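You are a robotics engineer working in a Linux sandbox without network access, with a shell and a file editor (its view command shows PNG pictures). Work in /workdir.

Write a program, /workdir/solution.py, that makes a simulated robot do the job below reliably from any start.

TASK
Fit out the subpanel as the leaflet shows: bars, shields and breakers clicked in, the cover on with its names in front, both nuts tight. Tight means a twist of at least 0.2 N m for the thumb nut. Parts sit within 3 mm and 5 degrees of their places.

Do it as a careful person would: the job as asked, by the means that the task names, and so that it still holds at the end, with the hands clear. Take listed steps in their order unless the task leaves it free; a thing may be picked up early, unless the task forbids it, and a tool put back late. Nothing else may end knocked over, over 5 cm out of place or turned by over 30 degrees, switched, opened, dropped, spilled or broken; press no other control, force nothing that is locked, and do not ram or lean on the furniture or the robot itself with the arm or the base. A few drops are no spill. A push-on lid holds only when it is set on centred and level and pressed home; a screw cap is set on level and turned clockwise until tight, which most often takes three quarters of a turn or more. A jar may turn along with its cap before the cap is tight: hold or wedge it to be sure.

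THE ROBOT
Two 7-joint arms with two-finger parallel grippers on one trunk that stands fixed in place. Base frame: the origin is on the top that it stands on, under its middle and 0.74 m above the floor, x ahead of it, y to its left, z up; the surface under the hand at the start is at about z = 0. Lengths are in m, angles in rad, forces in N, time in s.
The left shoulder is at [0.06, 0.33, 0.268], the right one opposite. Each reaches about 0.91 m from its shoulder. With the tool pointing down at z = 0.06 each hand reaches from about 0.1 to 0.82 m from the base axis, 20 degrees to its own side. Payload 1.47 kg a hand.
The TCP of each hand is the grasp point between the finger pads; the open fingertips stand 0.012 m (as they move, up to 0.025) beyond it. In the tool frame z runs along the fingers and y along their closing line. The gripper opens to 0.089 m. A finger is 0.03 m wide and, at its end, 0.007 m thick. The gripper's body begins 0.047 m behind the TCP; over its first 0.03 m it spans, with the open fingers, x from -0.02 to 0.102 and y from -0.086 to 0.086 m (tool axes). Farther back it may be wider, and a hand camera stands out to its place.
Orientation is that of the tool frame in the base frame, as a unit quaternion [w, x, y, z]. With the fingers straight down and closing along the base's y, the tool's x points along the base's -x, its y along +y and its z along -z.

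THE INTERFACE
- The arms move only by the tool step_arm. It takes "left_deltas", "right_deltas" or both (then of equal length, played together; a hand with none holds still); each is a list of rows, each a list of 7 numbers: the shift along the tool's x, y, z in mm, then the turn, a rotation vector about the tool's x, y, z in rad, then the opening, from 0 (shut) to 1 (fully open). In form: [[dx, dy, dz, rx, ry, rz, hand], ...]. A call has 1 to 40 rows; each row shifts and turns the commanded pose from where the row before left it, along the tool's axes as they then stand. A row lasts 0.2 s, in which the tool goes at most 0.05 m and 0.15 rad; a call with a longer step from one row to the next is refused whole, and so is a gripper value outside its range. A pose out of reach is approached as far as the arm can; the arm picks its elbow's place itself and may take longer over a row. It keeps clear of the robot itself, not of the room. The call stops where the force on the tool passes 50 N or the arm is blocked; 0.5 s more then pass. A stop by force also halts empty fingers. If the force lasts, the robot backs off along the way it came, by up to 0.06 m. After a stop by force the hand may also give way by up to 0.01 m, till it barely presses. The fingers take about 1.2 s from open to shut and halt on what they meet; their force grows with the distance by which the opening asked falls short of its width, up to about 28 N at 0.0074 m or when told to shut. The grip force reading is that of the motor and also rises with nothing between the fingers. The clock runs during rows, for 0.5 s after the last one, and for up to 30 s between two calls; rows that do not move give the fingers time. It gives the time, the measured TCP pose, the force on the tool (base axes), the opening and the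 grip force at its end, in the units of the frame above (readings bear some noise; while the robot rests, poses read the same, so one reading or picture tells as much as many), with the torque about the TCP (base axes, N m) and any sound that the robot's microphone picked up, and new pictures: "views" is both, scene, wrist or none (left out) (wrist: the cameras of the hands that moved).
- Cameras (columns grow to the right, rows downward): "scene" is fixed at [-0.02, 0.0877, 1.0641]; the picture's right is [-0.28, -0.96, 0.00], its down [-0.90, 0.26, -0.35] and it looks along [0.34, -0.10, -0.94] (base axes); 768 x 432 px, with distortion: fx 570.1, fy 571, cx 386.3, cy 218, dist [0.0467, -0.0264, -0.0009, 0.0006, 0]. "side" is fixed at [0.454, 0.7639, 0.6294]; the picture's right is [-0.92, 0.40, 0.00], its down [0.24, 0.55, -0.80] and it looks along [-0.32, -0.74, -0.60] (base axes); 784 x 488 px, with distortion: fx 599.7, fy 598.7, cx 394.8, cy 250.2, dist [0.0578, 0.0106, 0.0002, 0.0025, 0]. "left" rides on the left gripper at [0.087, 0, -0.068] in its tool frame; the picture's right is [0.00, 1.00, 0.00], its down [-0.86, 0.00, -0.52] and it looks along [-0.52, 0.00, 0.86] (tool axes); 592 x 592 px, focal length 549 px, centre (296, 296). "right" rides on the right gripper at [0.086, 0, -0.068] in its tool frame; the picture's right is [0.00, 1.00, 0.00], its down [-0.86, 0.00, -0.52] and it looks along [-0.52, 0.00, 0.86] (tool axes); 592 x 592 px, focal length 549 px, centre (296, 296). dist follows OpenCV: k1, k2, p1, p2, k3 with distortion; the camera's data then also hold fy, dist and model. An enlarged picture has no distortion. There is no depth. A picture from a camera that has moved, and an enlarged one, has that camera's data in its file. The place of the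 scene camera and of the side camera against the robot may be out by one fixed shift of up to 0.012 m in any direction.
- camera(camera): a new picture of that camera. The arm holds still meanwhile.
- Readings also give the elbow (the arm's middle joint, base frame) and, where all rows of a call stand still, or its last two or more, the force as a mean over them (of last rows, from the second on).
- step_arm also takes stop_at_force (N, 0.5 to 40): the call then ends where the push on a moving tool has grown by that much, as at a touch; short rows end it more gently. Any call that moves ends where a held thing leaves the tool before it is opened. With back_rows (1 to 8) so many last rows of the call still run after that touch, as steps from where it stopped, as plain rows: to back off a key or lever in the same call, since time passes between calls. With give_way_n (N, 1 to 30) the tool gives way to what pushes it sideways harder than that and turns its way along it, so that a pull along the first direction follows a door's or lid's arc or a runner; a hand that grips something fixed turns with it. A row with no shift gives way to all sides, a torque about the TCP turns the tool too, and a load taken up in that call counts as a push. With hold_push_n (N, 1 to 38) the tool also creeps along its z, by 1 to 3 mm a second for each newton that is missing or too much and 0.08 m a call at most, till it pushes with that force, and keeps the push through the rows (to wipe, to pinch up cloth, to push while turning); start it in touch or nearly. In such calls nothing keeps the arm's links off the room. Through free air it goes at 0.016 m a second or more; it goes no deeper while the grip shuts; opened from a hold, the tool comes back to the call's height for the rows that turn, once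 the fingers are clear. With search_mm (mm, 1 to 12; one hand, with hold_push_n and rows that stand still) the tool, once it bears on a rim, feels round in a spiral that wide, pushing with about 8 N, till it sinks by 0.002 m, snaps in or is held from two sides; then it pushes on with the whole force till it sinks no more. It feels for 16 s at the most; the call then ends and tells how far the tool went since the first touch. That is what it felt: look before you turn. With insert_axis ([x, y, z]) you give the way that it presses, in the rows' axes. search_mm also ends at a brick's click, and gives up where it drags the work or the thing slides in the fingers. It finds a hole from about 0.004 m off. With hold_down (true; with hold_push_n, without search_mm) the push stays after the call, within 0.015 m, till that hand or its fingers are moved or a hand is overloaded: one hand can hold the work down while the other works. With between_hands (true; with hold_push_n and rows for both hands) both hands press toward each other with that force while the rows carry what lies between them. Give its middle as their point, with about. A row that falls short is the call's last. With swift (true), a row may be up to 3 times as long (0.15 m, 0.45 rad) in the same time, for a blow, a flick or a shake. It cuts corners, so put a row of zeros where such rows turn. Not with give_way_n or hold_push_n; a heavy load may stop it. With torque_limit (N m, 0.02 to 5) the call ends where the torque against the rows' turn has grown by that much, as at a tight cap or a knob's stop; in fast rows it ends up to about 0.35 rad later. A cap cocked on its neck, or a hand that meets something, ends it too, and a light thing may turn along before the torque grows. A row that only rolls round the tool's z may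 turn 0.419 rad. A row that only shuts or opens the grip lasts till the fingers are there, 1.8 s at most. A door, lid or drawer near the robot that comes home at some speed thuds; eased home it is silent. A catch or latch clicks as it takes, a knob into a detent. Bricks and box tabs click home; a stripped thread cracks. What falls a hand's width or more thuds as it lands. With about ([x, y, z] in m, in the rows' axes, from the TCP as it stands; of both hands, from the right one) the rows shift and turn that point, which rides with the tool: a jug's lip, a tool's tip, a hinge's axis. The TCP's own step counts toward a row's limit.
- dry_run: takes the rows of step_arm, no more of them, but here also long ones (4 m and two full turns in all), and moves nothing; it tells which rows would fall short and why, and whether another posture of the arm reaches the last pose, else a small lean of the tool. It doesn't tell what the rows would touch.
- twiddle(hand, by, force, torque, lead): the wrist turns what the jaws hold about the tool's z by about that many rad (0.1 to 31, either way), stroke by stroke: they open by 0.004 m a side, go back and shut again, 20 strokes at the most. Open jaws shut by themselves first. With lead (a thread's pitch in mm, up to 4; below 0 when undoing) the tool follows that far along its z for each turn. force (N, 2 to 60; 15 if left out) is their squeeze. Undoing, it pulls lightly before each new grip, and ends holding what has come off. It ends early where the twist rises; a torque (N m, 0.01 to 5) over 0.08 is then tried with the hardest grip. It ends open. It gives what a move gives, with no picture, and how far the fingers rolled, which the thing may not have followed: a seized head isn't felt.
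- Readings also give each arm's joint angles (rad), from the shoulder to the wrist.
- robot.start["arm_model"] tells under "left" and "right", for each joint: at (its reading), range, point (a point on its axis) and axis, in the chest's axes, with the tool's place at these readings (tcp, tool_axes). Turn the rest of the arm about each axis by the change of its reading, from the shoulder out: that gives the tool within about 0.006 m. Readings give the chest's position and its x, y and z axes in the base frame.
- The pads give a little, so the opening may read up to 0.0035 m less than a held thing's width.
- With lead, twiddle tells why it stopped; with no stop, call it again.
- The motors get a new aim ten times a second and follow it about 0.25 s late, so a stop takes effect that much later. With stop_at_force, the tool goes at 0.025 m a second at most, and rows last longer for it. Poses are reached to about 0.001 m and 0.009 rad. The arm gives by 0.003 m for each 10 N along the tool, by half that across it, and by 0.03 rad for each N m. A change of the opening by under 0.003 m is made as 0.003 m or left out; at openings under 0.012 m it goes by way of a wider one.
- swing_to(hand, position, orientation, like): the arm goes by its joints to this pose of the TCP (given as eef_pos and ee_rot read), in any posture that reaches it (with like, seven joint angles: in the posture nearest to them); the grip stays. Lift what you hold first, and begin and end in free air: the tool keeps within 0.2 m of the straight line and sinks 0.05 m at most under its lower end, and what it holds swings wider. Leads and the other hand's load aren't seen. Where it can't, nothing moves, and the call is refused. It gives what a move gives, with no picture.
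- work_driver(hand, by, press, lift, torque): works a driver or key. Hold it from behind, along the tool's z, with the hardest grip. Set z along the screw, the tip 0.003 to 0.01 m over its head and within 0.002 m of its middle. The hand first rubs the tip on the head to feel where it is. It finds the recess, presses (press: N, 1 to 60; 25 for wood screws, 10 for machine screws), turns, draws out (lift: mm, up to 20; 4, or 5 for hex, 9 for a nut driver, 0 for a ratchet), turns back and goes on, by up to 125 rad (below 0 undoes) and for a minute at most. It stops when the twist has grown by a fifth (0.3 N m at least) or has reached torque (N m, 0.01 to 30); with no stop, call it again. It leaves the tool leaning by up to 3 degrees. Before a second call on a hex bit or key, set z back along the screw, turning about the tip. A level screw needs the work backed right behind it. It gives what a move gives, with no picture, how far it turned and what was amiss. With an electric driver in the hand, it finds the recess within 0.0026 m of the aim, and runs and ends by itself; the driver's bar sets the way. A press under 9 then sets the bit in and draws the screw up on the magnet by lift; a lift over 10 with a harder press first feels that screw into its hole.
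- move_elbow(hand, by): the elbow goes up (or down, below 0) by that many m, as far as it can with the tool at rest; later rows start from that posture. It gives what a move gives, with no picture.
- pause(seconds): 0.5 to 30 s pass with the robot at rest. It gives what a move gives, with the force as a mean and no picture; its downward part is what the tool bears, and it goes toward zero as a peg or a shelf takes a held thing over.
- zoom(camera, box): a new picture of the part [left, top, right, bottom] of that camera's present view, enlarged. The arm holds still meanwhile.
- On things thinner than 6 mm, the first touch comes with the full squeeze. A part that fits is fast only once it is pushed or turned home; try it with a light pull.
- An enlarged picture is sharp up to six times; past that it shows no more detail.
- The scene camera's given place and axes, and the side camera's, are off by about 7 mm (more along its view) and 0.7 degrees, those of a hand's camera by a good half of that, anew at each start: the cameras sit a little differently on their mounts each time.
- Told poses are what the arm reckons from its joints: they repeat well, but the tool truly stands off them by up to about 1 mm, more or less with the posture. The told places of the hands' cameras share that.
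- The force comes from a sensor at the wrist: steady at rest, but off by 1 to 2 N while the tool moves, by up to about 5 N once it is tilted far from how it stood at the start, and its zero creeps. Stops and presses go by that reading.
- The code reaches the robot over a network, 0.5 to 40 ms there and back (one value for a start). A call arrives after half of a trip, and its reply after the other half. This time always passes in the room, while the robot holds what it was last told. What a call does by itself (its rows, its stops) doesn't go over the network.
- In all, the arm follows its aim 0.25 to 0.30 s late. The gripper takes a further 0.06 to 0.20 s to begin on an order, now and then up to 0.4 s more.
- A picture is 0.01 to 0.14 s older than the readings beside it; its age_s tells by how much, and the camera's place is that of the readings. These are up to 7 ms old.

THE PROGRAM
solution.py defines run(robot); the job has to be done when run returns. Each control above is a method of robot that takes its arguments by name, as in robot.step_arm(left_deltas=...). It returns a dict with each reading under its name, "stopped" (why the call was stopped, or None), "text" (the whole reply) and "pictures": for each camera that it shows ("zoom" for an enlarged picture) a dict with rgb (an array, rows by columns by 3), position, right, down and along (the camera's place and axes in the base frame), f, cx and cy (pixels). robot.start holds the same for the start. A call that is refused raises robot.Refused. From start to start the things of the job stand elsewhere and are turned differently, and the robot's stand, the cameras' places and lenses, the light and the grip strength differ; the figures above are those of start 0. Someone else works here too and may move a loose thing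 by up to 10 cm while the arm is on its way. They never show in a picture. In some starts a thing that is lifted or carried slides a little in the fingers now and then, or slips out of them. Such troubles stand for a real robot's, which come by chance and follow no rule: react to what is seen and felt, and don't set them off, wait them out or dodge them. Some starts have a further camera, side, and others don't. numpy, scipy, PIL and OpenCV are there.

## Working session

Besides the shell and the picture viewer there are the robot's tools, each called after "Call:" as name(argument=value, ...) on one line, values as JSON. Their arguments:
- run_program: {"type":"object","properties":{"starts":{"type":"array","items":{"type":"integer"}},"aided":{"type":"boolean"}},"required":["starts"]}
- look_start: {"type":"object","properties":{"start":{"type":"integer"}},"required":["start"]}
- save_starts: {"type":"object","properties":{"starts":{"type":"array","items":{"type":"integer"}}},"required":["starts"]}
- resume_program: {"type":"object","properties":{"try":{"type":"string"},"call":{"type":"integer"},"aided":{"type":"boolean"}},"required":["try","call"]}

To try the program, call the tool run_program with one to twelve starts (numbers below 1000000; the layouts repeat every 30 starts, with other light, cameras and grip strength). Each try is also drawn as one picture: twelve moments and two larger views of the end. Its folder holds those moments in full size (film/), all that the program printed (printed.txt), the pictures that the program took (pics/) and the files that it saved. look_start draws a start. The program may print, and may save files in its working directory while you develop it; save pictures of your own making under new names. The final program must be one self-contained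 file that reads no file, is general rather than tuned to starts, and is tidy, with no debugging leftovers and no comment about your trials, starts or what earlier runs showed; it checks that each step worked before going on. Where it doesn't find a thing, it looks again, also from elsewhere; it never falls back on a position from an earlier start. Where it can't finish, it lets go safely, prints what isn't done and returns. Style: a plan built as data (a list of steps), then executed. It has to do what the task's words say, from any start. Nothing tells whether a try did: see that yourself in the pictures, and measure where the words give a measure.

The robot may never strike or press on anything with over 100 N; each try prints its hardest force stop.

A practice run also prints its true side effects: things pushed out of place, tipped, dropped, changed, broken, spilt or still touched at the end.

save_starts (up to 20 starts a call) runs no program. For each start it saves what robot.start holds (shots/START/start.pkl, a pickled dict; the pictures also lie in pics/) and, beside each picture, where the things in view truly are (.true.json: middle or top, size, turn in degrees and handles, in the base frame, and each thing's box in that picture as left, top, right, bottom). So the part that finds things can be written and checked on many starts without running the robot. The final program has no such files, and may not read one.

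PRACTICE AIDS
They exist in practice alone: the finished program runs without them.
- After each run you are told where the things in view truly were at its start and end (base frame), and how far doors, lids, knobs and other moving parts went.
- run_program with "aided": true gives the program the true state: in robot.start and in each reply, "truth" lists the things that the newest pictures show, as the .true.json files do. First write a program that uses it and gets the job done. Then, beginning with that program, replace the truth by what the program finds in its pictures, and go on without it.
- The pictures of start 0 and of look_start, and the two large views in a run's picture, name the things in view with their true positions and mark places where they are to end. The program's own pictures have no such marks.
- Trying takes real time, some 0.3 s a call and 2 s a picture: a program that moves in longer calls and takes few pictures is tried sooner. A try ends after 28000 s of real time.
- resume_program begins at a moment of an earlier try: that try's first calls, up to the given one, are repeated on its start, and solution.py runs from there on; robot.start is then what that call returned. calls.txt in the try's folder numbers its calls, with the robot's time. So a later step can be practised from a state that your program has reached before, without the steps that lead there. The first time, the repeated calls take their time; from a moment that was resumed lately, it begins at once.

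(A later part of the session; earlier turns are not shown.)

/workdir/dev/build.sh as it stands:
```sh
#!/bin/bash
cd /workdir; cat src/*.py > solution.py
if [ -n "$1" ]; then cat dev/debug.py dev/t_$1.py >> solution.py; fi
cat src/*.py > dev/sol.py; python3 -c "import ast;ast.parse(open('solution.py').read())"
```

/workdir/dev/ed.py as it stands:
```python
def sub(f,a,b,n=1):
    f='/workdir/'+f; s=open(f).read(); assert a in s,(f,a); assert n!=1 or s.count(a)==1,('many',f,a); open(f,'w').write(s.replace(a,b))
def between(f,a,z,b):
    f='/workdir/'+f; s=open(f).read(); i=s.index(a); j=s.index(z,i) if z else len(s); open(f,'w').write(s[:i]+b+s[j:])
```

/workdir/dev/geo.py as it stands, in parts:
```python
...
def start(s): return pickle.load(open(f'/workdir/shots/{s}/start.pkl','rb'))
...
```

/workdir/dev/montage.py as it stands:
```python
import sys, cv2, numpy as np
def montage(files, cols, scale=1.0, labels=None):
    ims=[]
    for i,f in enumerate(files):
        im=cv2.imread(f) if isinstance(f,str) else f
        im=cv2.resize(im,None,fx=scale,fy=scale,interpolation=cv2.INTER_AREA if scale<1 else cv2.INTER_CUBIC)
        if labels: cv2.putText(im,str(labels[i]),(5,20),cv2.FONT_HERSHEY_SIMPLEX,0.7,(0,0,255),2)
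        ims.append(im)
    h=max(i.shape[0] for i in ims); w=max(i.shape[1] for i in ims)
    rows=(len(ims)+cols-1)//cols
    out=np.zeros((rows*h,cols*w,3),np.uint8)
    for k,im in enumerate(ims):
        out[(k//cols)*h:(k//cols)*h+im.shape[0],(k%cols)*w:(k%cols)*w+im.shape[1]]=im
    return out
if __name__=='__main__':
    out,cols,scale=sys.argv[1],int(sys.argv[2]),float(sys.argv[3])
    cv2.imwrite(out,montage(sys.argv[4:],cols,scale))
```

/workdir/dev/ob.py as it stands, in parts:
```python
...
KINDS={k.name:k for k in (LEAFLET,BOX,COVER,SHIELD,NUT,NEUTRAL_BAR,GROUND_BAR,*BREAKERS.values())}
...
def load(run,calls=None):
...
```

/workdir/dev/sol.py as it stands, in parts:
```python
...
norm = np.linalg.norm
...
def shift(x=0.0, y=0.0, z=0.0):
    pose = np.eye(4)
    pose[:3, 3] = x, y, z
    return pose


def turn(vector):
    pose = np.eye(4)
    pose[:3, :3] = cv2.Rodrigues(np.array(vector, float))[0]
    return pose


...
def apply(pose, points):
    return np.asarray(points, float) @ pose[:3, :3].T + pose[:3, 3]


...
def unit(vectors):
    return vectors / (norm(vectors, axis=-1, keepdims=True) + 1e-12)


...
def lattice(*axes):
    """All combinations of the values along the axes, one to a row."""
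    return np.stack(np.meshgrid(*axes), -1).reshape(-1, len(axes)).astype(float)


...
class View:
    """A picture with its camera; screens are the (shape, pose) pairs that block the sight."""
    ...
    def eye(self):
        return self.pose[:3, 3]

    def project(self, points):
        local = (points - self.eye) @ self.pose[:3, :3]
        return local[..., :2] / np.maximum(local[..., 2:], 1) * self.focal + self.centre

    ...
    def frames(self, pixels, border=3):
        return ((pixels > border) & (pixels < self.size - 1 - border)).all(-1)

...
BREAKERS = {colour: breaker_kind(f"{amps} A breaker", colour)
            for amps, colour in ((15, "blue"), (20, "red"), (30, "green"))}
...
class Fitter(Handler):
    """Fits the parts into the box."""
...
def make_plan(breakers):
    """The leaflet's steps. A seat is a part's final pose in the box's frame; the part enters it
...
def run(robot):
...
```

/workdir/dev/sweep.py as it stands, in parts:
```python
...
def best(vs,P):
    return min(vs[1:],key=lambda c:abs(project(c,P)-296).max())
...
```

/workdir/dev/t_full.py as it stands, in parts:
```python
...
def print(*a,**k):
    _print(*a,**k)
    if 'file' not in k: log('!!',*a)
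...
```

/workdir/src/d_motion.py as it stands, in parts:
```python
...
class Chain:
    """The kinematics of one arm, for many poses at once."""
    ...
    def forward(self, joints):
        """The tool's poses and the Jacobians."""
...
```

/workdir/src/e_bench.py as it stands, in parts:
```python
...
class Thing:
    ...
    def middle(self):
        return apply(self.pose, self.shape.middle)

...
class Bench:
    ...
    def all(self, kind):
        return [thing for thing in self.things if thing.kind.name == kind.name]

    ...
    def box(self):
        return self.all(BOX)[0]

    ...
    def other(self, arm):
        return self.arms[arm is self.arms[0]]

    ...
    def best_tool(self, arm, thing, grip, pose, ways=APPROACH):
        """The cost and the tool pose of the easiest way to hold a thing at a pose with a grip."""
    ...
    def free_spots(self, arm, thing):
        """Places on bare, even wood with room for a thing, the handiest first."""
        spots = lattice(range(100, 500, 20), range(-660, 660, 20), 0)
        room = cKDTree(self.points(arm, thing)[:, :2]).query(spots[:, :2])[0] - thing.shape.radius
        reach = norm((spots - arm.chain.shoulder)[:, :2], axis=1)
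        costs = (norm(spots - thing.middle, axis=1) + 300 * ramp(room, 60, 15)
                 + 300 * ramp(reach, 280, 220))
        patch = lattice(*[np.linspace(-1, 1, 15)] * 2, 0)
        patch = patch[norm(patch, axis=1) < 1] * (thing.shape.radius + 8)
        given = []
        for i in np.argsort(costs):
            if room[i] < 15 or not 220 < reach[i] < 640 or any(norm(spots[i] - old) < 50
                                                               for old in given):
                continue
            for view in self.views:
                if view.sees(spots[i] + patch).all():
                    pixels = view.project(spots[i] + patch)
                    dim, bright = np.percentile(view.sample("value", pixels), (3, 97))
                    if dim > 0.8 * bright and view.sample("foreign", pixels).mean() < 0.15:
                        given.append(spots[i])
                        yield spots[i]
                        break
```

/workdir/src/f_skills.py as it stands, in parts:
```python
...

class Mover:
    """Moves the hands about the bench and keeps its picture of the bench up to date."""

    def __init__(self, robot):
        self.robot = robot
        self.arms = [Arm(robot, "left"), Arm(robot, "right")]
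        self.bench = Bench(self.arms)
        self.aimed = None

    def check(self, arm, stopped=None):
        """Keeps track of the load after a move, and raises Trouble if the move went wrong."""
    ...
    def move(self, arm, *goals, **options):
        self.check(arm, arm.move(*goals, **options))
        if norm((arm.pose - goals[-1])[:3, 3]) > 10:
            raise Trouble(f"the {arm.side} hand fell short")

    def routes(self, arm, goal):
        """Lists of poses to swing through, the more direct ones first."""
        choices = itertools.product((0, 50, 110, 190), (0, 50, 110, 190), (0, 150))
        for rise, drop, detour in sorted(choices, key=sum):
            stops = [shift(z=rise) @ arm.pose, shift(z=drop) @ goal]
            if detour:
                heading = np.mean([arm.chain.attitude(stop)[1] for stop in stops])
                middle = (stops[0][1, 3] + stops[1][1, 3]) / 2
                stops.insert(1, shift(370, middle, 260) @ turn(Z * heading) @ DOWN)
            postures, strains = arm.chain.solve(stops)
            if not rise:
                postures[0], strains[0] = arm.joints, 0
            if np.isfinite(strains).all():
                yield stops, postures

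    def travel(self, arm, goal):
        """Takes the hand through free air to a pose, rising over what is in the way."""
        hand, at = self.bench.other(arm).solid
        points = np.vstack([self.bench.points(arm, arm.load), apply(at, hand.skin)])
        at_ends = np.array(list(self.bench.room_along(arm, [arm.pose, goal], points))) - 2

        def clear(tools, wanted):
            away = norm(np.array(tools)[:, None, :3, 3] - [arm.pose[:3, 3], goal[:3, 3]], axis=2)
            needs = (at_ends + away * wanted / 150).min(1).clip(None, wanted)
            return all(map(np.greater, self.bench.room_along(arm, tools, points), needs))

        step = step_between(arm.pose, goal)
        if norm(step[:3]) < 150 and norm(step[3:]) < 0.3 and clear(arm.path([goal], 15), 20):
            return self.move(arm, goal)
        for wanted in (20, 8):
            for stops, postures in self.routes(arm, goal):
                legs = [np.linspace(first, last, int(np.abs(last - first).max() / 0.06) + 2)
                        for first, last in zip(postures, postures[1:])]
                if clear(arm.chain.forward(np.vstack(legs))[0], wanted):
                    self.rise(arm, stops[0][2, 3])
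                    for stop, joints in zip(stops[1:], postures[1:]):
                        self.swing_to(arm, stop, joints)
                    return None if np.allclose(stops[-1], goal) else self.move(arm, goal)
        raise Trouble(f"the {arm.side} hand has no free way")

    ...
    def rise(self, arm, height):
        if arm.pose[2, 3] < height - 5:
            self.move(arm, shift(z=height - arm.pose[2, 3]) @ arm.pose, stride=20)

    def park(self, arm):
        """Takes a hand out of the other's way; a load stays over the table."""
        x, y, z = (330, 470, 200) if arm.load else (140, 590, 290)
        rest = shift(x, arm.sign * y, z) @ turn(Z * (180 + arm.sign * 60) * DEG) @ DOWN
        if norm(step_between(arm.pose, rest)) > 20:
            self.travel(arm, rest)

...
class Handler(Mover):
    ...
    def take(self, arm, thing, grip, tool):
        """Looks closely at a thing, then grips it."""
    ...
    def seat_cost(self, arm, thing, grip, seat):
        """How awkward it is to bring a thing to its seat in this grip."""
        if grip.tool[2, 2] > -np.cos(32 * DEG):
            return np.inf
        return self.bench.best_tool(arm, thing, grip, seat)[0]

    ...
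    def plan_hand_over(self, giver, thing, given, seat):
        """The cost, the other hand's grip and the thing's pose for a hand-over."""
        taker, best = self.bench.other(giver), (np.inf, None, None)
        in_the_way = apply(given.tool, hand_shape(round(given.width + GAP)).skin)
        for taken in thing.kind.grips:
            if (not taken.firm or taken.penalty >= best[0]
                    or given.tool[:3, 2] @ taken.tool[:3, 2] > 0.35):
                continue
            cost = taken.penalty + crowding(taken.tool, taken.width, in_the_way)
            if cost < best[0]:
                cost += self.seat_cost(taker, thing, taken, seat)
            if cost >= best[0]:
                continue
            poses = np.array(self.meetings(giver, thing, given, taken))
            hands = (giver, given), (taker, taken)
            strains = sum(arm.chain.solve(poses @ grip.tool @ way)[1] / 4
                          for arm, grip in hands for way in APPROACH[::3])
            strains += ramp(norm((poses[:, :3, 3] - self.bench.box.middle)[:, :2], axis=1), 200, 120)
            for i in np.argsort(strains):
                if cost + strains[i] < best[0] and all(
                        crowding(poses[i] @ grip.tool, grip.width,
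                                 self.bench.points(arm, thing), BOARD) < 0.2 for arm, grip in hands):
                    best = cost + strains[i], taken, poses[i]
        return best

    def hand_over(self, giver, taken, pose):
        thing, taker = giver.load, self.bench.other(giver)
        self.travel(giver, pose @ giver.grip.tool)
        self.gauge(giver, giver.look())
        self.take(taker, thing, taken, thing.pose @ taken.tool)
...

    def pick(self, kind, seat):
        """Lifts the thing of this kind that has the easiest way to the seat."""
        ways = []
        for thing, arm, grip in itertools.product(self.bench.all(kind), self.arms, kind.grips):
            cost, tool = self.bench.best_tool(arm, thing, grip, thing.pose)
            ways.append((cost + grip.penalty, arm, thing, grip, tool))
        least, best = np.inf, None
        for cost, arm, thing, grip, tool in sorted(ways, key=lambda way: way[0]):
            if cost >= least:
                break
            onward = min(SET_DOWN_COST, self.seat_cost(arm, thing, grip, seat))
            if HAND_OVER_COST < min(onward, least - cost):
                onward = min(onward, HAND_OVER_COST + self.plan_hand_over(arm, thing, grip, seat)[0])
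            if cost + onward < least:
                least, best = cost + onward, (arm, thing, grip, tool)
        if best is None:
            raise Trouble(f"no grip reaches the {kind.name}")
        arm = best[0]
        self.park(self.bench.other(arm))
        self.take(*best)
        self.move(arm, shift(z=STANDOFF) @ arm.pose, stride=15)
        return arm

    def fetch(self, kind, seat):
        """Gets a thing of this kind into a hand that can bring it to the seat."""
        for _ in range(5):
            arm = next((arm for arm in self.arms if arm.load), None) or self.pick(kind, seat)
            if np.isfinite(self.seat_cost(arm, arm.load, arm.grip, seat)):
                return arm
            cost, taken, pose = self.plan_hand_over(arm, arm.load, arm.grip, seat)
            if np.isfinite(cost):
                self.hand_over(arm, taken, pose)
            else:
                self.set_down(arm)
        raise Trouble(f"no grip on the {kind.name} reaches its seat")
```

View /tmp/m.png

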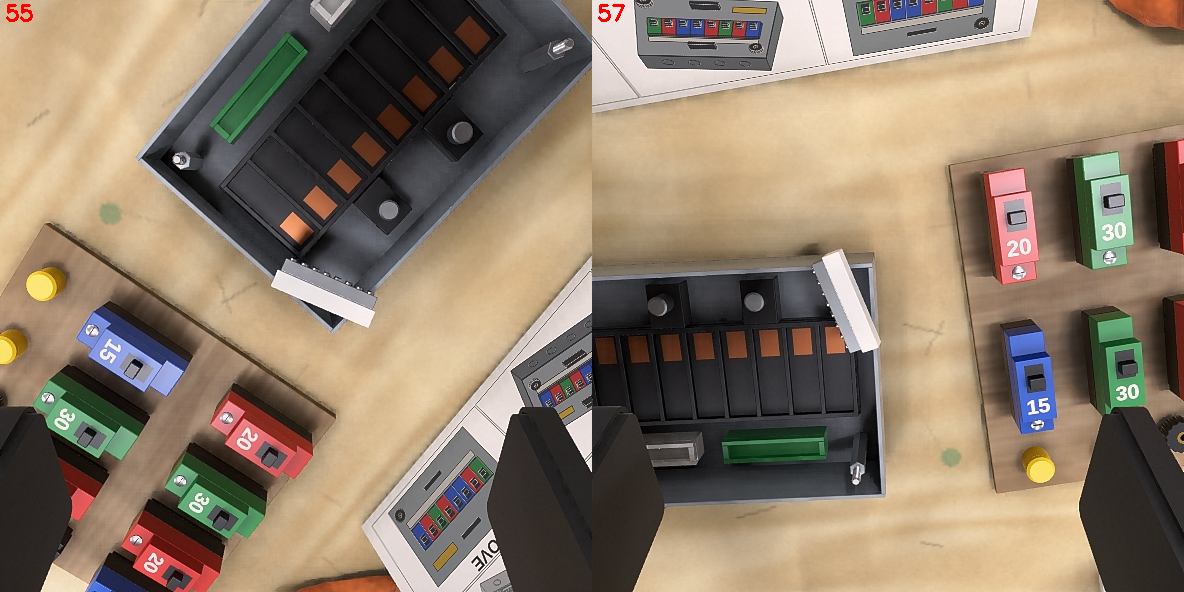

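Call:
run_program(starts=[3,0], aided=true)

```text
start 3: the program crashed; ended at 257 s after 123 calls; force stops 0; side effects: sp shield2 is still touched; picture: runs/017_start3/film.png
truly, at the start (base frame, m): subpanel box middle [0.268, 0.007, 0.036], turned 115.0 degrees; panel cover middle [0.365, 0.305, 0.037], turned -89.0 degrees; neutral bar middle [0.221, 0.249, 0.02], turned -89.0 degrees; ground bar middle [0.22, 0.359, 0.02], turned -89.0 degrees; lug shield middle [0.215, -0.187, 0.019], turned 36.0 degrees; lug shield middle [0.213, -0.263, 0.019], turned -89.0 degrees; thirty amp breaker middle [0.408, -0.259, 0.039], turned -89.0 degrees; twenty amp breaker middle [0.296, -0.323, 0.039], turned -89.0 degrees; fifteen amp breaker middle [0.41, -0.383, 0.039], turned -89.0 degrees; fifteen amp breaker middle [0.294, -0.199, 0.039], turned -89.0 degrees; twenty amp breaker middle [0.407, -0.197, 0.039], turned -89.0 degrees; thirty amp breaker middle [0.295, -0.261, 0.039], turned -89.0 degrees; twenty amp breaker middle [0.409, -0.321, 0.039], turned -89.0 degrees; fifteen amp breaker middle [0.297, -0.385, 0.039], turned -89.0 degrees; thumb nut middle [0.214, -0.323, 0.017], turned -89.0 degrees; thumb nut middle [0.203, -0.394, 0.017], turned 9.0 degrees
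truly, at the end (base frame, m): subpanel box middle [0.268, 0.007, 0.036], turned 115.0 degrees; panel cover middle [0.365, 0.305, 0.037], turned -89.0 degrees; neutral bar middle [0.351, -0.027, 0.033], turned 115.0 degrees; ground bar middle [0.308, 0.066, 0.033], turned -65.0 degrees; lug shield middle [0.229, -0.05, 0.032], turned 121.0 degrees; lug shield middle [0.141, -0.102, 0.065], turned -134.0 degrees; thirty amp breaker middle [0.408, -0.259, 0.039], turned -89.0 degrees; twenty amp breaker middle [0.296, -0.323, 0.039], turned -89.0 degrees; fifteen amp breaker middle [0.41, -0.383, 0.039], turned -89.0 degrees; fifteen amp breaker middle [0.294, -0.199, 0.039], turned -89.0 degrees; twenty amp breaker middle [0.407, -0.197, 0.039], turned -89.0 degrees; thirty amp breaker middle [0.295, -0.261, 0.039], turned -89.0 degrees; twenty amp breaker middle [0.409, -0.321, 0.039], turned -89.0 degrees; fifteen amp breaker middle [0.297, -0.385, 0.039], turned -89.0 degrees; thumb nut middle [0.214, -0.323, 0.017], turned -89.0 degrees; thumb nut middle [0.203, -0.394, 0.017], turned 9.0 degrees
While clearing the left hand: the left hand fell short
Traceback (most recent call last):
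  File "solution.py", line 1736, in run
    try: _run(Spy(robot))
         ~~~~^^^^^^^^^^^^
  File "solution.py", line 1660, in run
    fitter.carry_out(plan[0])
    ~~~~~~~~~~~~~~~~^^^^^^^^^
  File "solution.py", line 1711, in w
    r=fn(self,*a,**k)
  File "solution.py", line 1612, in carry_out
    part = step.action(self, step)
  File "solution.py", line 1527, in click_in
    arm = self.lower(step)
  File "solution.py", line 1486, in lower
    self.sight_box(view)
    ~~~~~~~~~~~~~~^^^^^^
  File "solution.py", line 1295, in sight_box
    self.sight(view, self.bench.box, slack(1.5, 1, 0.2, 0.7))
    ~~~~~~~~~~^^^^^^^^^^^^^^^^^^^^^^^^^^^^^^^^^^^^^^^^^^^^^^^
  File "solution.py", line 1286, in sight
    seen = [examine([view], thing.kind, thing.pose @ flip, doubt, screens)
            ~~~~~~~^^^^^^^^^^^^^^^^^^^^^^^^^^^^^^^^^^^^^^^^^^^^^^^^^^^^^^^
  File "solution.py", line 1723, in examine
    r=_examine(views,kind,pose,doubt,screens)
  File "solution.py", line 667, in examine
    found = fit(views, kind.shape, pose, doubt, screens)
  File "solution.py", line 516, in fit
    probes = [Probe(view, shape, pose, reach, screens) for view in views]
              ~~~~~^^^^^^^^^^^^^^^^^^^^^^^^^^^^^^^^^^^
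  File "solution.py", line 437, in __init__
    edges = shape.edges
            ^^^^^^^^^^^
  File "solution.py", line 176, in edges
    return np.vstack([self._open_edges(prism) for prism in self.prisms])
                      ~~~~~~~~~~~~~~~~^^^^^^^
  File "solution.py", line 186, in _open_edges
    edges = np.array(list(prism.edges(self.spacing)))
                     ~~~~^^^^^^^^^^^^^^^^^^^^^^^^^^^
  File "solution.py", line 124, in edges
    del levels[self.low >= 0]
        ~~~~~~^^^^^^^^^^^^^^^
TypeError: list indices must be integers or slices, not numpy.bool

start 0: the program ran to its end; ended at 111 s after 51 calls; force stops 0; side effects: sp neutral is still touched; picture: runs/017_start0/film.png
truly, at the start (base frame, m): subpanel box middle [0.326, 0.021, 0.036], turned 13.0 degrees; panel cover middle [0.345, 0.278, 0.037], turned -93.0 degrees; neutral bar middle [0.187, 0.237, 0.015], turned 97.0 degrees; ground bar middle [0.204, 0.342, 0.02], turned -93.0 degrees; lug shield middle [0.198, -0.187, 0.019], turned -90.0 degrees; lug shield middle [0.198, -0.247, 0.019], turned -90.0 degrees; thirty amp breaker middle [0.393, -0.245, 0.039], turned -90.0 degrees; twenty amp breaker middle [0.281, -0.307, 0.039], turned -90.0 degrees; fifteen amp breaker middle [0.382, -0.373, 0.021], turned 101.0 degrees; fifteen amp breaker middle [0.28, -0.183, 0.039], turned -90.0 degrees; twenty amp breaker middle [0.38, -0.172, 0.021], turned 76.0 degrees; thirty amp breaker middle [0.28, -0.245, 0.039], turned -90.0 degrees; twenty amp breaker middle [0.394, -0.307, 0.039], turned -90.0 degrees; fifteen amp breaker middle [0.281, -0.369, 0.039], turned -90.0 degrees; thumb nut middle [0.199, -0.307, 0.017], turned -90.0 degrees; thumb nut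 middle [0.199, -0.367, 0.017], turned -90.0 degrees
truly, at the end (base frame, m): subpanel box middle [0.326, 0.021, 0.036], turned 13.0 degrees; panel cover middle [0.345, 0.278, 0.037], turned -93.0 degrees; neutral bar middle [0.187, 0.238, 0.105], turned 97.0 degrees; ground bar middle [0.204, 0.342, 0.02], turned -93.0 degrees; lug shield middle [0.198, -0.187, 0.019], turned -90.0 degrees; lug shield middle [0.198, -0.247, 0.019], turned -90.0 degrees; thirty amp breaker middle [0.393, -0.245, 0.039], turned -90.0 degrees; twenty amp breaker middle [0.281, -0.307, 0.039], turned -90.0 degrees; fifteen amp breaker middle [0.382, -0.373, 0.021], turned 101.0 degrees; fifteen amp breaker middle [0.28, -0.183, 0.039], turned -90.0 degrees; twenty amp breaker middle [0.38, -0.172, 0.021], turned 76.0 degrees; thirty amp breaker middle [0.28, -0.245, 0.039], turned -90.0 degrees; twenty amp breaker middle [0.394, -0.307, 0.039], turned -90.0 degrees; fifteen amp breaker middle [0.281, -0.369, 0.039], turned -90.0 degrees; thumb nut middle [0.199, -0.307, 0.017], turned -90.0 degrees; thumb nut middle [0.199, -0.367, 0.017], turned -90.0 degrees
neutral bar in the white socket: the right hand has no free way
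neutral bar in the white socket: the right hand fell short
neutral bar in the white socket: the right hand fell short
neutral bar in the white socket: the right hand fell short
neutral bar in the white socket: the right hand fell short
neutral bar in the white socket: the right hand fell short
Stopping: neutral bar in the white socket failed 6 times.
Not done: neutral bar in the white socket; ground bar in the green socket; shield on lug 1; shield on lug 2; 30 A breaker in slot 1; 20 A breaker in slot 2; 15 A breaker in slot 3; 15 A breaker in slot 4; 20 A breaker in slot 5; 30 A breaker in slot 6; 20 A breaker in slot 7; 15 A breaker in slot 8; cover on; nut 1 tight; nut 2 tight
While clearing the right hand: the right hand fell short
```

```bash
cd /workdir; sed -n '/^== neutral/,$p' runs/017_start0/log.txt | grep -vE "camera" | cut -c1-420 | sed -n 1,16p; echo; sed -n '/^== shield on lug 2/,$p' runs/017_start3/log.txt | grep -E "^  #|take|fit" | grep -v camera | cut -c1-420; grep -E "hold_push_n.: [23]" runs/017_start3/log.txt | cut -c1-200
```

```text
== neutral bar in the white socket cpu 30
  take right neutral bar [188. 236.  13.] w 70 dir [ 0.   -0.97 -0.26] cpu 32
  #39 step_ r t95.8 p[ 483.7 -384.4  320.8] F[0.0, 0.5, -0.1] M[-0.09, 0.0, 0.0] o76.8/0.0 q[-0.12 -0.2   0.09  2.   -0.18  1.33  1.53]  
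  #40 swing r t98.0 p[203.8 238.4  99.5] F[0.0, -0.1, -0.2] M[0.01, 0.0, 0.0] o76.8/0.1 q[1.18 0.62 0.07 1.55 0.21 1.11 1.  ] {'hand': 'right'} 
   fit neutral bar [-1.97  2.55  0.48] [ 0.04 -0.39  0.31] 0.56/0.71 ERR [-1.1  1.4 -0.9] tilt 90/90
  #42 step_ r t98.9 p[194.6 239.8  77.4] F[0.1, 0.0, -0.1] M[0.0, 0.03, 0.01] o76.8/0.1 q[1.2  0.64 0.08 1.59 0.21 1.04 1.01]  
  #43 step_ r t101.8 p[183.1 238.3  32. ] F[0.0, -0.2, -0.1] M[0.03, 0.01, -0.01] o76.8/0.0 q[1.21 0.7  0.09 1.63 0.22 0.93 1.  ] {'stop_at_force': 8} 
  #44 step_ r t103.5 p[183.2 238.4  32.4] F[0.2, -0.1, 0.1] M[0.04, 0.03, 0.0] o69.9/27.3 q[1.21 0.7  0.09 1.63 0.22 0.94 1.  ]  
  #45 step_ r t105.1 p[183.7 238.2 102. ] F[0.0, -0.2, -0.7] M[0.02, 0.01, -0.01] o69.9/26.6 q[1.2  0.59 0.09 1.59 0.2  1.09 1.03]  
  set_down
!! neutral bar in the white socket: the right hand has no free way
  #46 step_ r t107.5 p[183.5 237.8 123.2] F[0.0, 0.1, -0.7] M[-0.01, 0.02, 0.0] o69.9/27.3 q[1.2  0.56 0.09 1.57 0.2  1.13 1.04]  {'right hand out of reach, approached as far as the arm can': 'row 2 (row 2: the arm would meet the other arm; short by 0.013 m and 0.0 rad)'}
!! neutral bar in the white socket: the right hand fell short
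  #47 step_ r t108.2 p[183.5 237.9 123.1] F[0.1, -0.1, -0.6] M[0.01, 0.03, -0.01] o69.9/26.9 q[1.2  0.56 0.09 1.57 0.2  1.13 1.04]  {'right hand out of reach, approached as far as the arm can': 'row 1 (row 1: the arm would meet the other arm; short by 0.016 m and 0.0 rad)'}
!! neutral bar in the white socket: the right hand fell short
  #48 step_ r t109.0 p[183.5 237.9 123.1] F[0.0, -0.1, -0.7] M[0.01, 0.03, -0.01] o69.9/26.4 q[1.2  0.56 0.09 1.57 0.2  1.13 1.04]  {'right hand out of reach, approached as far as the arm can': 'row 1 (row 1: the arm would meet the other arm; short by 0.016 m and 0.0 rad)'}

  take left lug shield [ 213. -262.   19.] w 22.599999999992406 dir [ 0.21  0.   -0.98] cpu 41
  #111 step_ l t238.1 p[228.1 -49.9 115.7] F[0.5, -0.2, -0.7] M[0.04, 0.1, -0.02] o29.9/0.0 q[ 1.13 -0.01  0.02  2.4   0.01  0.74  0.02]  
  #112 swing l t240.1 p[ 371.  -160.9  260. ] F[0.5, -0.1, -0.7] M[0.01, 0.1, -0.02] o29.9/0.0 q[ 1.03  0.37 -0.03  1.47  0.02  1.31  0.17] {'hand': 'left'} 
  #113 swing l t241.4 p[ 229.1 -271.6  109.6] F[0.1, -0.1, -0.3] M[0.04, 0.04, -0.01] o29.9/0.1 q[1.22 0.79 0.04 1.21 0.12 1.3  0.68] {'hand': 'left'} 
   fit lug shield [-0.91 -0.89 -1.55] [-0.08  0.13  0.02] 0.65/0.90 ERR [-1.   0.4 -2. ] tilt 0/0
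   fit lug shield [-0.7  -0.99 -3.31] [-0.1   0.12 -0.07] 0.65/0.71 ERR [-0.8  0.3 -1.7] tilt 0/180
  #115 step_ l t242.5 p[ 224.2 -268.8   84. ] F[0.4, -0.3, -0.2] M[0.05, 0.07, -0.01] o29.9/0.0 q[1.22 0.79 0.04 1.29 0.12 1.22 0.68]  
  #116 step_ l t245.4 p[ 216.1 -264.2   39.1] F[0.5, -0.5, -0.4] M[0.09, 0.1, -0.02] o29.9/0.0 q[1.23 0.83 0.05 1.35 0.12 1.12 0.68] {'stop_at_force': 8} 
  #117 step_ l t246.6 p[ 216.1 -264.2   39.2] F[0.6, -0.1, 0.0] M[0.05, 0.12, -0.01] o21.6/28.4 q[1.23 0.83 0.05 1.35 0.12 1.12 0.68]  
  #118 step_ l t248.2 p[ 215.6 -263.6  109.7] F[0.2, -0.1, -0.4] M[0.04, 0.05, -0.02] o21.6/27.9 q[1.23 0.74 0.05 1.3  0.12 1.26 0.7 ]  
  #119 swing l t250.6 p[202.3  15.  123.1] F[0.6, -0.3, -0.4] M[0.05, 0.1, -0.03] o21.6/28.2 q[ 1.08 -0.19 -0.04  2.57  0.26  0.86  1.04] {'hand': 'left'} 
   fit lug shield [-0.57 -0.02  0.47] [ 0.12  0.06 -0.01] 0.69/0.82 ERR [-1.5 -0.3 -1.6] tilt 0/0
   fit lug shield [-0.58 -0.02  0.46] [ 0.12  0.08 -0.  ] 0.69/0.82 ERR [-1.5 -0.3 -1.6] tilt 0/0
  #121 step_ l t252.1 p[202.7  14.1 170.9] F[0.6, -0.4, -0.4] M[0.05, 0.11, -0.03] o21.6/27.6 q[ 1.06 -0.28 -0.03  2.5   0.23  1.01  1.08]  
  #122 swing l t254.3 p[ 141.7 -105.1  100.8] F[0.6, -0.3, -0.6] M[0.09, 0.11, 0.0] o21.6/28.1 q[1.33 0.24 0.04 2.1  0.01 1.01 0.07] {'hand': 'left'} 
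  #123 step_ l t256.5 p[ 141.6 -105.2   85.7] F[0.7, -0.4, 0.0] M[0.06, 0.11, 0.0] o21.6/27.4 q[ 0.87  0.31  0.53  2.11 -0.16  0.99  0.19] {'stop_at_force': 8} {'left hand out of reach, approached as far as the arm can': 'row 5 (row 5: the arm would meet the other arm; short by 0.004 m and 0.0 rad)'}
    fitter.carry_out(plan[0])
    found = fit(views, kind.shape, pose, doubt, screens)
  File "solution.py", line 516, in fit
  #52 step_ r t123.2 p[350.1 -23.9  58.7] F[-3.3, -2.6, 41.2] M[0.26, 0.3, 0.05] o10.8/27.8 q[ 0.96  0.18 -0.09  2.37 -0.2   0.67  2.15] {'hold_push_n': 35.85033791273218} {'heard': 'snap'}
  #83 step_ l t183.3 p[307.2  66.3  58.5] F[-5.5, 5.0, 41.9] M[0.33, 0.33, 0.0] o7.9/28.2 q[ 0.78 -0.03  0.04  2.64 -0.    0.51 -0.32] {'hold_push_n': 35.838412958479275} {'heard': 'snap'}
  #108 step_ l t232.6 p[228.  -49.9  66.1] F[-3.1, 7.1, 42.9] M[0.39, 0.24, -0.01] o0.0/21.9 q[1.14 0.1  0.01 2.46 0.   0.56 0.02] {'hold_push_n': 36.06666594431519} {'heard': 'snap'}
```

```bash
cd /workdir/dev && cat > caps.py <<'EOF'
from vt import *
def links(ch,q):
    link=np.eye(4); P=[]
    for axis,point,a in zip(ch.axes,ch.points,np.array(q)-ch.at):
        P.append(apply(link,point)); link=link@shift(*point)@turn(axis*a)@shift(*-point)
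    return np.array(P+[(link@ch.tool)[:3,3]])
def segd(a,b,c,d):
    t=np.linspace(0,1,60)[:,None]; return norm((a+t*(b-a))[:,None]-(c+t*(d-c))[None],axis=2).min()
def chains(n):
    s=pickle.load(open(f'/workdir/shots/{n}/start.pkl','rb')); return {k[0]:Chain(s['arm_model'][k],s['chest position']) for k in('left','right')}
def table(ch,ql,qr):
    L,R=links(ch['l'],ql)[[1,3,5,7]],links(ch['r'],qr)[[1,3,5,7]]
    return np.array([[segd(*L[i:i+2],*R[j:j+2]) for j in range(3)] for i in range(3)])
if __name__=='__main__':
  park=[-1.23,-0.73,-0.03,2.48,-0.02,1.39,-0.2]
  for n,ql,qr in ((0,park,[1.2,0.56,0.09,1.57,0.2,1.13,1.04]),(3,[0.87,0.31,0.53,2.11,-0.16,0.99,0.19],park),(3,[1.33,0.24,0.04,2.1,0.01,1.01,0.07],park),(1,park,[1.28,0.33,0.05,2.1,0.17,0.47,2.65]),(3,[1.23,0.74,0.05,1.3,0.12,1.26,0.7],park)):
    ch=chains(n); print(table(ch,ql,qr).round().ravel())
  print(links(ch['l'],park).round())
EOF
python3 caps.py; cat t_probe.py | head -31; ls ../runs
```

```text
[349. 203. 186. 349. 240. 254. 660. 384. 383.]
[412. 412. 728. 217. 252. 474. 217. 253. 474.]
[404. 404. 729. 208. 236. 468. 208. 237. 468.]
[385. 229. 219. 385. 265. 274. 707. 478. 421.]
[326. 326. 629. 203. 245. 352. 190. 263. 352.]
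[[ 60. 330. 268.]
 [ 60. 330. 268.]
 [ -5. 146. 486.]
 [  6. 183. 521.]
 [116. 516. 536.]
 [116. 516. 536.]
 [140. 589. 440.]
 [140. 589. 290.]]
def dry(arm,poses):
    r=arm.robot._r.dry_run(**{arm.side+'_deltas':arm.rows([arm.pose]+poses)})
    return r['text']
def go(arm,T):
    (q,),(s,)=arm.chain.solve([T]); r=arm.swing_to(T,q); return r
def run(robot):
    robot=Spy(robot); w=Worker(robot); L,R=w.arms
    for arm in w.arms:
        p = arm.pose; p[0, 3] = min(p[0, 3], 380); p[2, 3] = max(p[2, 3], 300); arm.move(p)
    w.park(R); w.park(L)
    for h in (-135,-90,-45,0,45,90,135):
        T=shift(300,-300,130)@turn(Z*(180-75+h)*DEG)@DOWN
        if go(L,T): continue
        for o in (88,25):
            L.open_to(o)
            log('FAR',h,o,dry(L,[shift(-10*i,0,-90)@T for i in range(20)])[:330].replace('\n',' '))
    w.park(L)
    for lean in (15,30,45):
      for h in (-135,-90,0,90):
        T=shift(300,-330,150)@turn(Y*lean*DEG)@turn(Z*(180+h)*DEG)@DOWN
        if go(R,T): continue
        for o in (88,25):
            R.open_to(o)
            log('NEAR',lean,h,o,dry(R,[shift(-10*i,0,-110)@T for i in range(20)])[:330].replace('\n',' '))
    P=shift(300,0,220)
    G=P@turn(X*-45*DEG)@turn(Z*-90*DEG)@DOWN; K=P@turn(X*45*DEG)@turn(Z*np.pi)@DOWN
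    log(G,K)
    go(L,G@shift(z=-14)); L.open_to(70); go(R,K@shift(z=-200)); R.open_to(20)
    log('HAND',dry(R,[K@shift(z=-200+10*i) for i in range(1,21)]))
    log(R.move(K@shift(z=-35),stride=10,stop_at_force=5)); log(fstep(step_between(K@shift(z=-35),R.pose)))
    robot.camera(camera='side'); R.look(); L.look()
003_start0
004_start0
005_start0
006_start1
006_start2
007_start16
008_start16
009_start16
010_start16
011_start1
012_start1
013_start1
014_start1
015_start1
016_start1
017_start0
017_start3
```

```bash
cd /workdir/dev && cat > pk.py <<'EOF'
from vt import *
ims=[]
for n in range(30):
    s=pickle.load(open(f'/workdir/shots/{n}/start.pkl','rb'))
    for cam in ('scene','side'):
        if cam not in s['pictures']: continue
        v=View(s['pictures'][cam]); im=v.rgb[...,::-1].astype(np.uint8).copy(); k=0
        for sg in (1,-1):
            for y in (600,700,800):
                P=v.project(np.array([[100,sg*y,0],[400,sg*y,0.]])); cv2.line(im,tuple(P[0].astype(int).tolist()),tuple(P[1].astype(int).tolist()),(0,0,255),1)
            k+=sg*3*v.frames(v.project(np.array([[250,sg*900,0.]])))[0]
        ims.append((k,n,cam,cv2.resize(im,(640,380))))
ims.sort(key=lambda a:a[0]); print([(a[:3]) for a in ims if a[0]])
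sel=ims[:2]+ims[-2:]
cv2.imwrite('/tmp/m.png',np.vstack([np.hstack([a[3] for a in sel[i:i+2]]) for i in (0,2)]))
EOF
python3 pk.py
```

```text
[(np.int64(-3), 0, 'side'), (np.int64(-3), 2, 'side'), (np.int64(-3), 6, 'side'), (np.int64(-3), 11, 'side'), (np.int64(-3), 20, 'side'), (np.int64(-3), 25, 'side'), (np.int64(-3), 28, 'scene'), (np.int64(-3), 29, 'side'), (np.int64(3), 1, 'side'), (np.int64(3), 3, 'side'), (np.int64(3), 4, 'side'), (np.int64(3), 5, 'scene'), (np.int64(3), 5, 'side'), (np.int64(3), 7, 'side'), (np.int64(3), 8, 'side'), (np.int64(3), 9, 'side'), (np.int64(3), 12, 'side'), (np.int64(3), 13, 'scene'), (np.int64(3), 13, 'side'), (np.int64(3), 14, 'side'), (np.int64(3), 15, 'side'), (np.int64(3), 16, 'scene'), (np.int64(3), 16, 'side'), (np.int64(3), 18, 'side'), (np.int64(3), 21, 'side'), (np.int64(3), 22, 'side'), (np.int64(3), 23, 'side'), (np.int64(3), 24, 'side'), (np.int64(3), 26, 'side'), (np.int64(3), 27, 'scene'), (np.int64(3), 27, 'side'), (np.int64(3), 28, 'side')]
```

View /tmp/m.png

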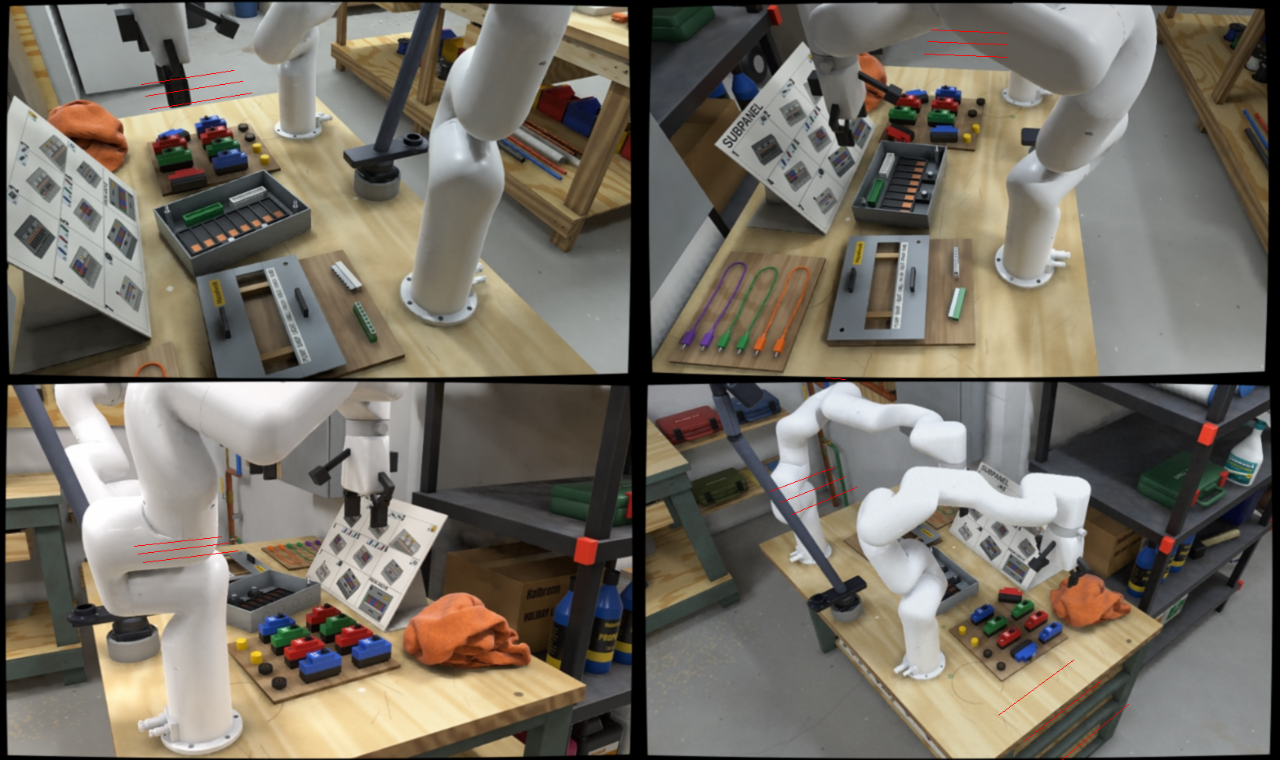

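```bash
cd /workdir/dev && python3 - <<'EOF'
from ed import *
sub('src/b_shapes.py',"del levels[self.low >= 0]","del levels[int(self.low >= 0)]")
sub('src/f_skills.py',"else (140, 590, 290)","else (200, 750, 240)")
between('src/f_skills.py',"        choices = itertools.product((0, 50","            if detour:",'''        offsets = (0, 0), (50, 0), (110, 0), (20, 100), (190, 0), (100, 100)
        for start, end, detour in sorted(itertools.product(offsets, offsets, (0, 150)),
                                         key=lambda choice: np.hstack(choice).sum()):
            stops = [shift(*inward * unit(MID_BENCH - pose[:2, 3]), rise) @ pose
                     for pose, (rise, inward) in ((arm.pose, start), (goal, end))]
''')
sub('src/f_skills.py',"            if not rise:\n","            if not any(start):\n")
sub('src/f_skills.py',"""                    self.rise(arm, stops[0][2, 3])
""","""                    if not np.allclose(stops[0], arm.pose):
                        self.check(arm, arm.move(stops[0], stride=20))
""")
sub('src/f_skills.py',"""                if clear(arm.chain.forward(np.vstack(legs))[0], wanted):
""","""                tools = [*np.linspace(arm.pose, stops[0], 6), *np.linspace(stops[-1], goal, 6),
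                         *arm.chain.forward(np.vstack(legs))[0]]
                if clear(tools, wanted):
""")
sub('src/f_skills.py',"class Mover:\n","MID_BENCH = np.array([360.0, 0.0])\n\n\nclass Mover:\n")
sub('src/f_skills.py',"            self.move(arm, shift(z=height - arm.pose[2, 3]) @ arm.pose, stride=20)","            self.check(arm, arm.move(shift(z=height - arm.pose[2, 3]) @ arm.pose, stride=20))")
sub('src/f_skills.py',"""    def pick(self, kind, seat):
        \"\"\"Lifts the thing of this kind that has the easiest way to the seat.\"\"\"
""","""    def plan_pick(self, kind, seat):
        \"\"\"The arm, thing, grip and tool pose with the easiest way to the seat.\"\"\"
""")
sub('src/f_skills.py',"""        arm = best[0]
        self.park(self.bench.other(arm))
        self.take(*best)
""","""        return best

    def pick(self, arm, thing, grip, tool):
        self.park(self.bench.other(arm))
        self.take(arm, thing, grip, tool)
""")
sub('src/f_skills.py',"""            arm = next((arm for arm in self.arms if arm.load), None) or self.pick(kind, seat)
""","""            arm = next((arm for arm in self.arms if arm.load), None)
            arm = arm or self.pick(*self.plan_pick(kind, seat))
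""")
sub('src/e_bench.py',"lattice(range(100, 500, 20)","lattice(range(180, 500, 20)")
EOF
./build.sh full; cat > pl.py <<'EOF'
from ob import *
class Fake:
    def __init__(s,n): s.start=pickle.load(open(f'/workdir/shots/{n%30}/start.pkl','rb'))
def world(run,call):
    f=Fitter(Fake(int(run.split('start')[1]))); f.bench.things=load(run,[call])[call].things; return f
def seat(f,name):
    return f.bench.box.pose@next(s.seat for s in make_plan([BREAKERS[c] for c in 'green red blue blue red green red blue'.split()]) if s.kind.name==name)
def ways(f,name,S=None):
    S=seat(f,name) if S is None else S; kind=KINDS[name]
    for thing,arm,grip in itertools.product(f.bench.all(kind),f.arms,kind.grips):
        c,tool=f.bench.best_tool(arm,thing,grip,thing.pose)
        if np.isfinite(c): print(thing.middle.round(),arm.side,grip.width,grip.tool[:3,2],grip.tool[:3,0],f'cost {c:.2f} pen {grip.penalty:.2f} seat {f.seat_cost(arm,thing,grip,S):.2f} over {f.plan_hand_over(arm,thing,grip,S)[0]:.2f}')
if __name__=='__main__':
    ways(world(sys.argv[1],int(sys.argv[2])),sys.argv[3])
EOF
python3 pl.py 017_start0 41 "neutral bar"
```

```text
[188. 236.  13.] left 70 [ 0.    0.87 -0.5 ] [ 0.   -0.5  -0.87] cost 1.64 pen 2.02 seat inf over inf
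[188. 236.  13.] left 23 [-0.5   0.87  0.  ] [-0.87 -0.5   0.  ] cost 1.54 pen 2.02 seat inf over inf
[188. 236.  13.] left 23 [-0.5   0.87  0.  ] [0.87 0.5  0.  ] cost 1.00 pen 2.02 seat inf over inf
[188. 236.  13.] left 23 [-0.71  0.71  0.  ] [-0.71 -0.71  0.  ] cost 2.69 pen 2.29 seat inf over inf
[188. 236.  13.] left 23 [-0.26  0.97  0.  ] [-0.97 -0.26  0.  ] cost 1.72 pen 1.86 seat inf over inf
[188. 236.  13.] left 23 [-0.26  0.97  0.  ] [0.97 0.26 0.  ] cost 1.36 pen 1.86 seat inf over inf
[188. 236.  13.] left 23 [-0.5   0.87  0.  ] [-0.87 -0.5   0.  ] cost 1.63 pen 2.12 seat inf over inf
[188. 236.  13.] left 23 [-0.71  0.71  0.  ] [-0.71 -0.71  0.  ] cost 2.62 pen 2.39 seat inf over inf
[188. 236.  13.] left 23 [-0.5   0.87  0.  ] [-0.87 -0.5   0.  ] cost 1.48 pen 2.22 seat inf over inf
[188. 236.  13.] left 23 [-0.5   0.87  0.  ] [0.87 0.5  0.  ] cost 1.02 pen 2.22 seat inf over inf
[188. 236.  13.] left 23 [-0.71  0.71  0.  ] [-0.71 -0.71  0.  ] cost 2.69 pen 2.49 seat inf over inf
[188. 236.  13.] left 70 [ 0.   -0.87 -0.5 ] [ 0.    0.5  -0.87] cost 1.64 pen 2.02 seat inf over inf
[188. 236.  13.] left 23 [ 0.5  -0.87  0.  ] [0.87 0.5  0.  ] cost 1.54 pen 2.02 seat inf over inf
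[188. 236.  13.] left 23 [ 0.5  -0.87  0.  ] [-0.87 -0.5   0.  ] cost 1.00 pen 2.02 seat inf over inf
[188. 236.  13.] left 23 [ 0.71 -0.71  0.  ] [0.71 0.71 0.  ] cost 2.69 pen 2.29 seat inf over inf
[188. 236.  13.] left 23 [ 0.5  -0.87  0.  ] [0.87 0.5  0.  ] cost 1.48 pen 2.12 seat inf over inf
[188. 236.  13.] left 23 [ 0.5  -0.87  0.  ] [-0.87 -0.5   0.  ] cost 1.02 pen 2.12 seat inf over inf
[188. 236.  13.] left 23 [ 0.71 -0.71  0.  ] [0.71 0.71 0.  ] cost 2.69 pen 2.39 seat inf over inf
[188. 236.  13.] left 23 [ 0.26 -0.97  0.  ] [0.97 0.26 0.  ] cost 1.72 pen 1.96 seat inf over inf
[188. 236.  13.] left 23 [ 0.26 -0.97  0.  ] [-0.97 -0.26  0.  ] cost 1.36 pen 1.96 seat inf over inf
[188. 236.  13.] left 23 [ 0.5  -0.87  0.  ] [0.87 0.5  0.  ] cost 1.63 pen 2.22 seat inf over inf
[188. 236.  13.] left 23 [ 0.71 -0.71  0.  ] [0.71 0.71 0.  ] cost 2.62 pen 2.49 seat inf over inf
[188. 236.  13.] right 70 [ 0.    0.97 -0.26] [0.   0.26 0.97] cost 0.98 pen 1.76 seat inf over inf
[188. 236.  13.] right 70 [ 0.    0.87 -0.5 ] [ 0.   -0.5  -0.87] cost 1.35 pen 2.02 seat inf over inf
[188. 236.  13.] right 23 [-0.26  0.97  0.  ] [0.97 0.26 0.  ] cost 1.22 pen 1.76 seat inf over inf
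[188. 236.  13.] right 23 [-0.5   0.87  0.  ] [-0.87 -0.5   0.  ] cost 2.08 pen 2.02 seat inf over inf
[188. 236.  13.] right 23 [-0.5   0.87  0.  ] [0.87 0.5  0.  ] cost 2.41 pen 2.02 seat inf over inf
[188. 236.  13.] right 23 [-0.71  0.71  0.  ] [-0.71 -0.71  0.  ] cost 3.26 pen 2.29 seat inf over inf
[188. 236.  13.] right 23 [-0.26  0.97  0.  ] [0.97 0.26 0.  ] cost 1.20 pen 1.86 seat inf over inf
[188. 236.  13.] right 23 [-0.5   0.87  0.  ] [-0.87 -0.5   0.  ] cost 2.17 pen 2.12 seat inf over inf
[188. 236.  13.] right 23 [-0.71  0.71  0.  ] [-0.71 -0.71  0.  ] cost 3.29 pen 2.39 seat inf over inf
[188. 236.  13.] right 23 [-0.5   0.87  0.  ] [0.87 0.5  0.  ] cost 2.30 pen 2.22 seat inf over inf
[188. 236.  13.] right 23 [-0.71  0.71  0.  ] [-0.71 -0.71  0.  ] cost 3.23 pen 2.49 seat inf over inf
[188. 236.  13.] right 70 [ 0.   -0.97 -0.26] [ 0.   -0.26  0.97] cost 0.98 pen 1.76 seat inf over inf
[188. 236.  13.] right 70 [ 0.   -0.87 -0.5 ] [ 0.    0.5  -0.87] cost 1.35 pen 2.02 seat inf over inf
[188. 236.  13.] right 23 [ 0.26 -0.97  0.  ] [-0.97 -0.26  0.  ] cost 1.22 pen 1.76 seat inf over inf
[188. 236.  13.] right 23 [ 0.5  -0.87  0.  ] [0.87 0.5  0.  ] cost 2.08 pen 2.02 seat inf over inf
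[188. 236.  13.] right 23 [ 0.5  -0.87  0.  ] [-0.87 -0.5   0.  ] cost 2.41 pen 2.02 seat inf over inf
[188. 236.  13.] right 23 [ 0.71 -0.71  0.  ] [0.71 0.71 0.  ] cost 3.26 pen 2.29 seat inf over inf
[188. 236.  13.] right 23 [ 0.5  -0.87  0.  ] [-0.87 -0.5   0.  ] cost 2.30 pen 2.12 seat inf over inf
[188. 236.  13.] right 23 [ 0.71 -0.71  0.  ] [0.71 0.71 0.  ] cost 3.23 pen 2.39 seat inf over inf
[188. 236.  13.] right 23 [ 0.26 -0.97  0.  ] [-0.97 -0.26  0.  ] cost 1.20 pen 1.96 seat inf over inf
[188. 236.  13.] right 23 [ 0.5  -0.87  0.  ] [0.87 0.5  0.  ] cost 2.17 pen 2.22 seat inf over inf
[188. 236.  13.] right 23 [ 0.71 -0.71  0.  ] [0.71 0.71 0.  ] cost 3.29 pen 2.49 seat inf over inf
```

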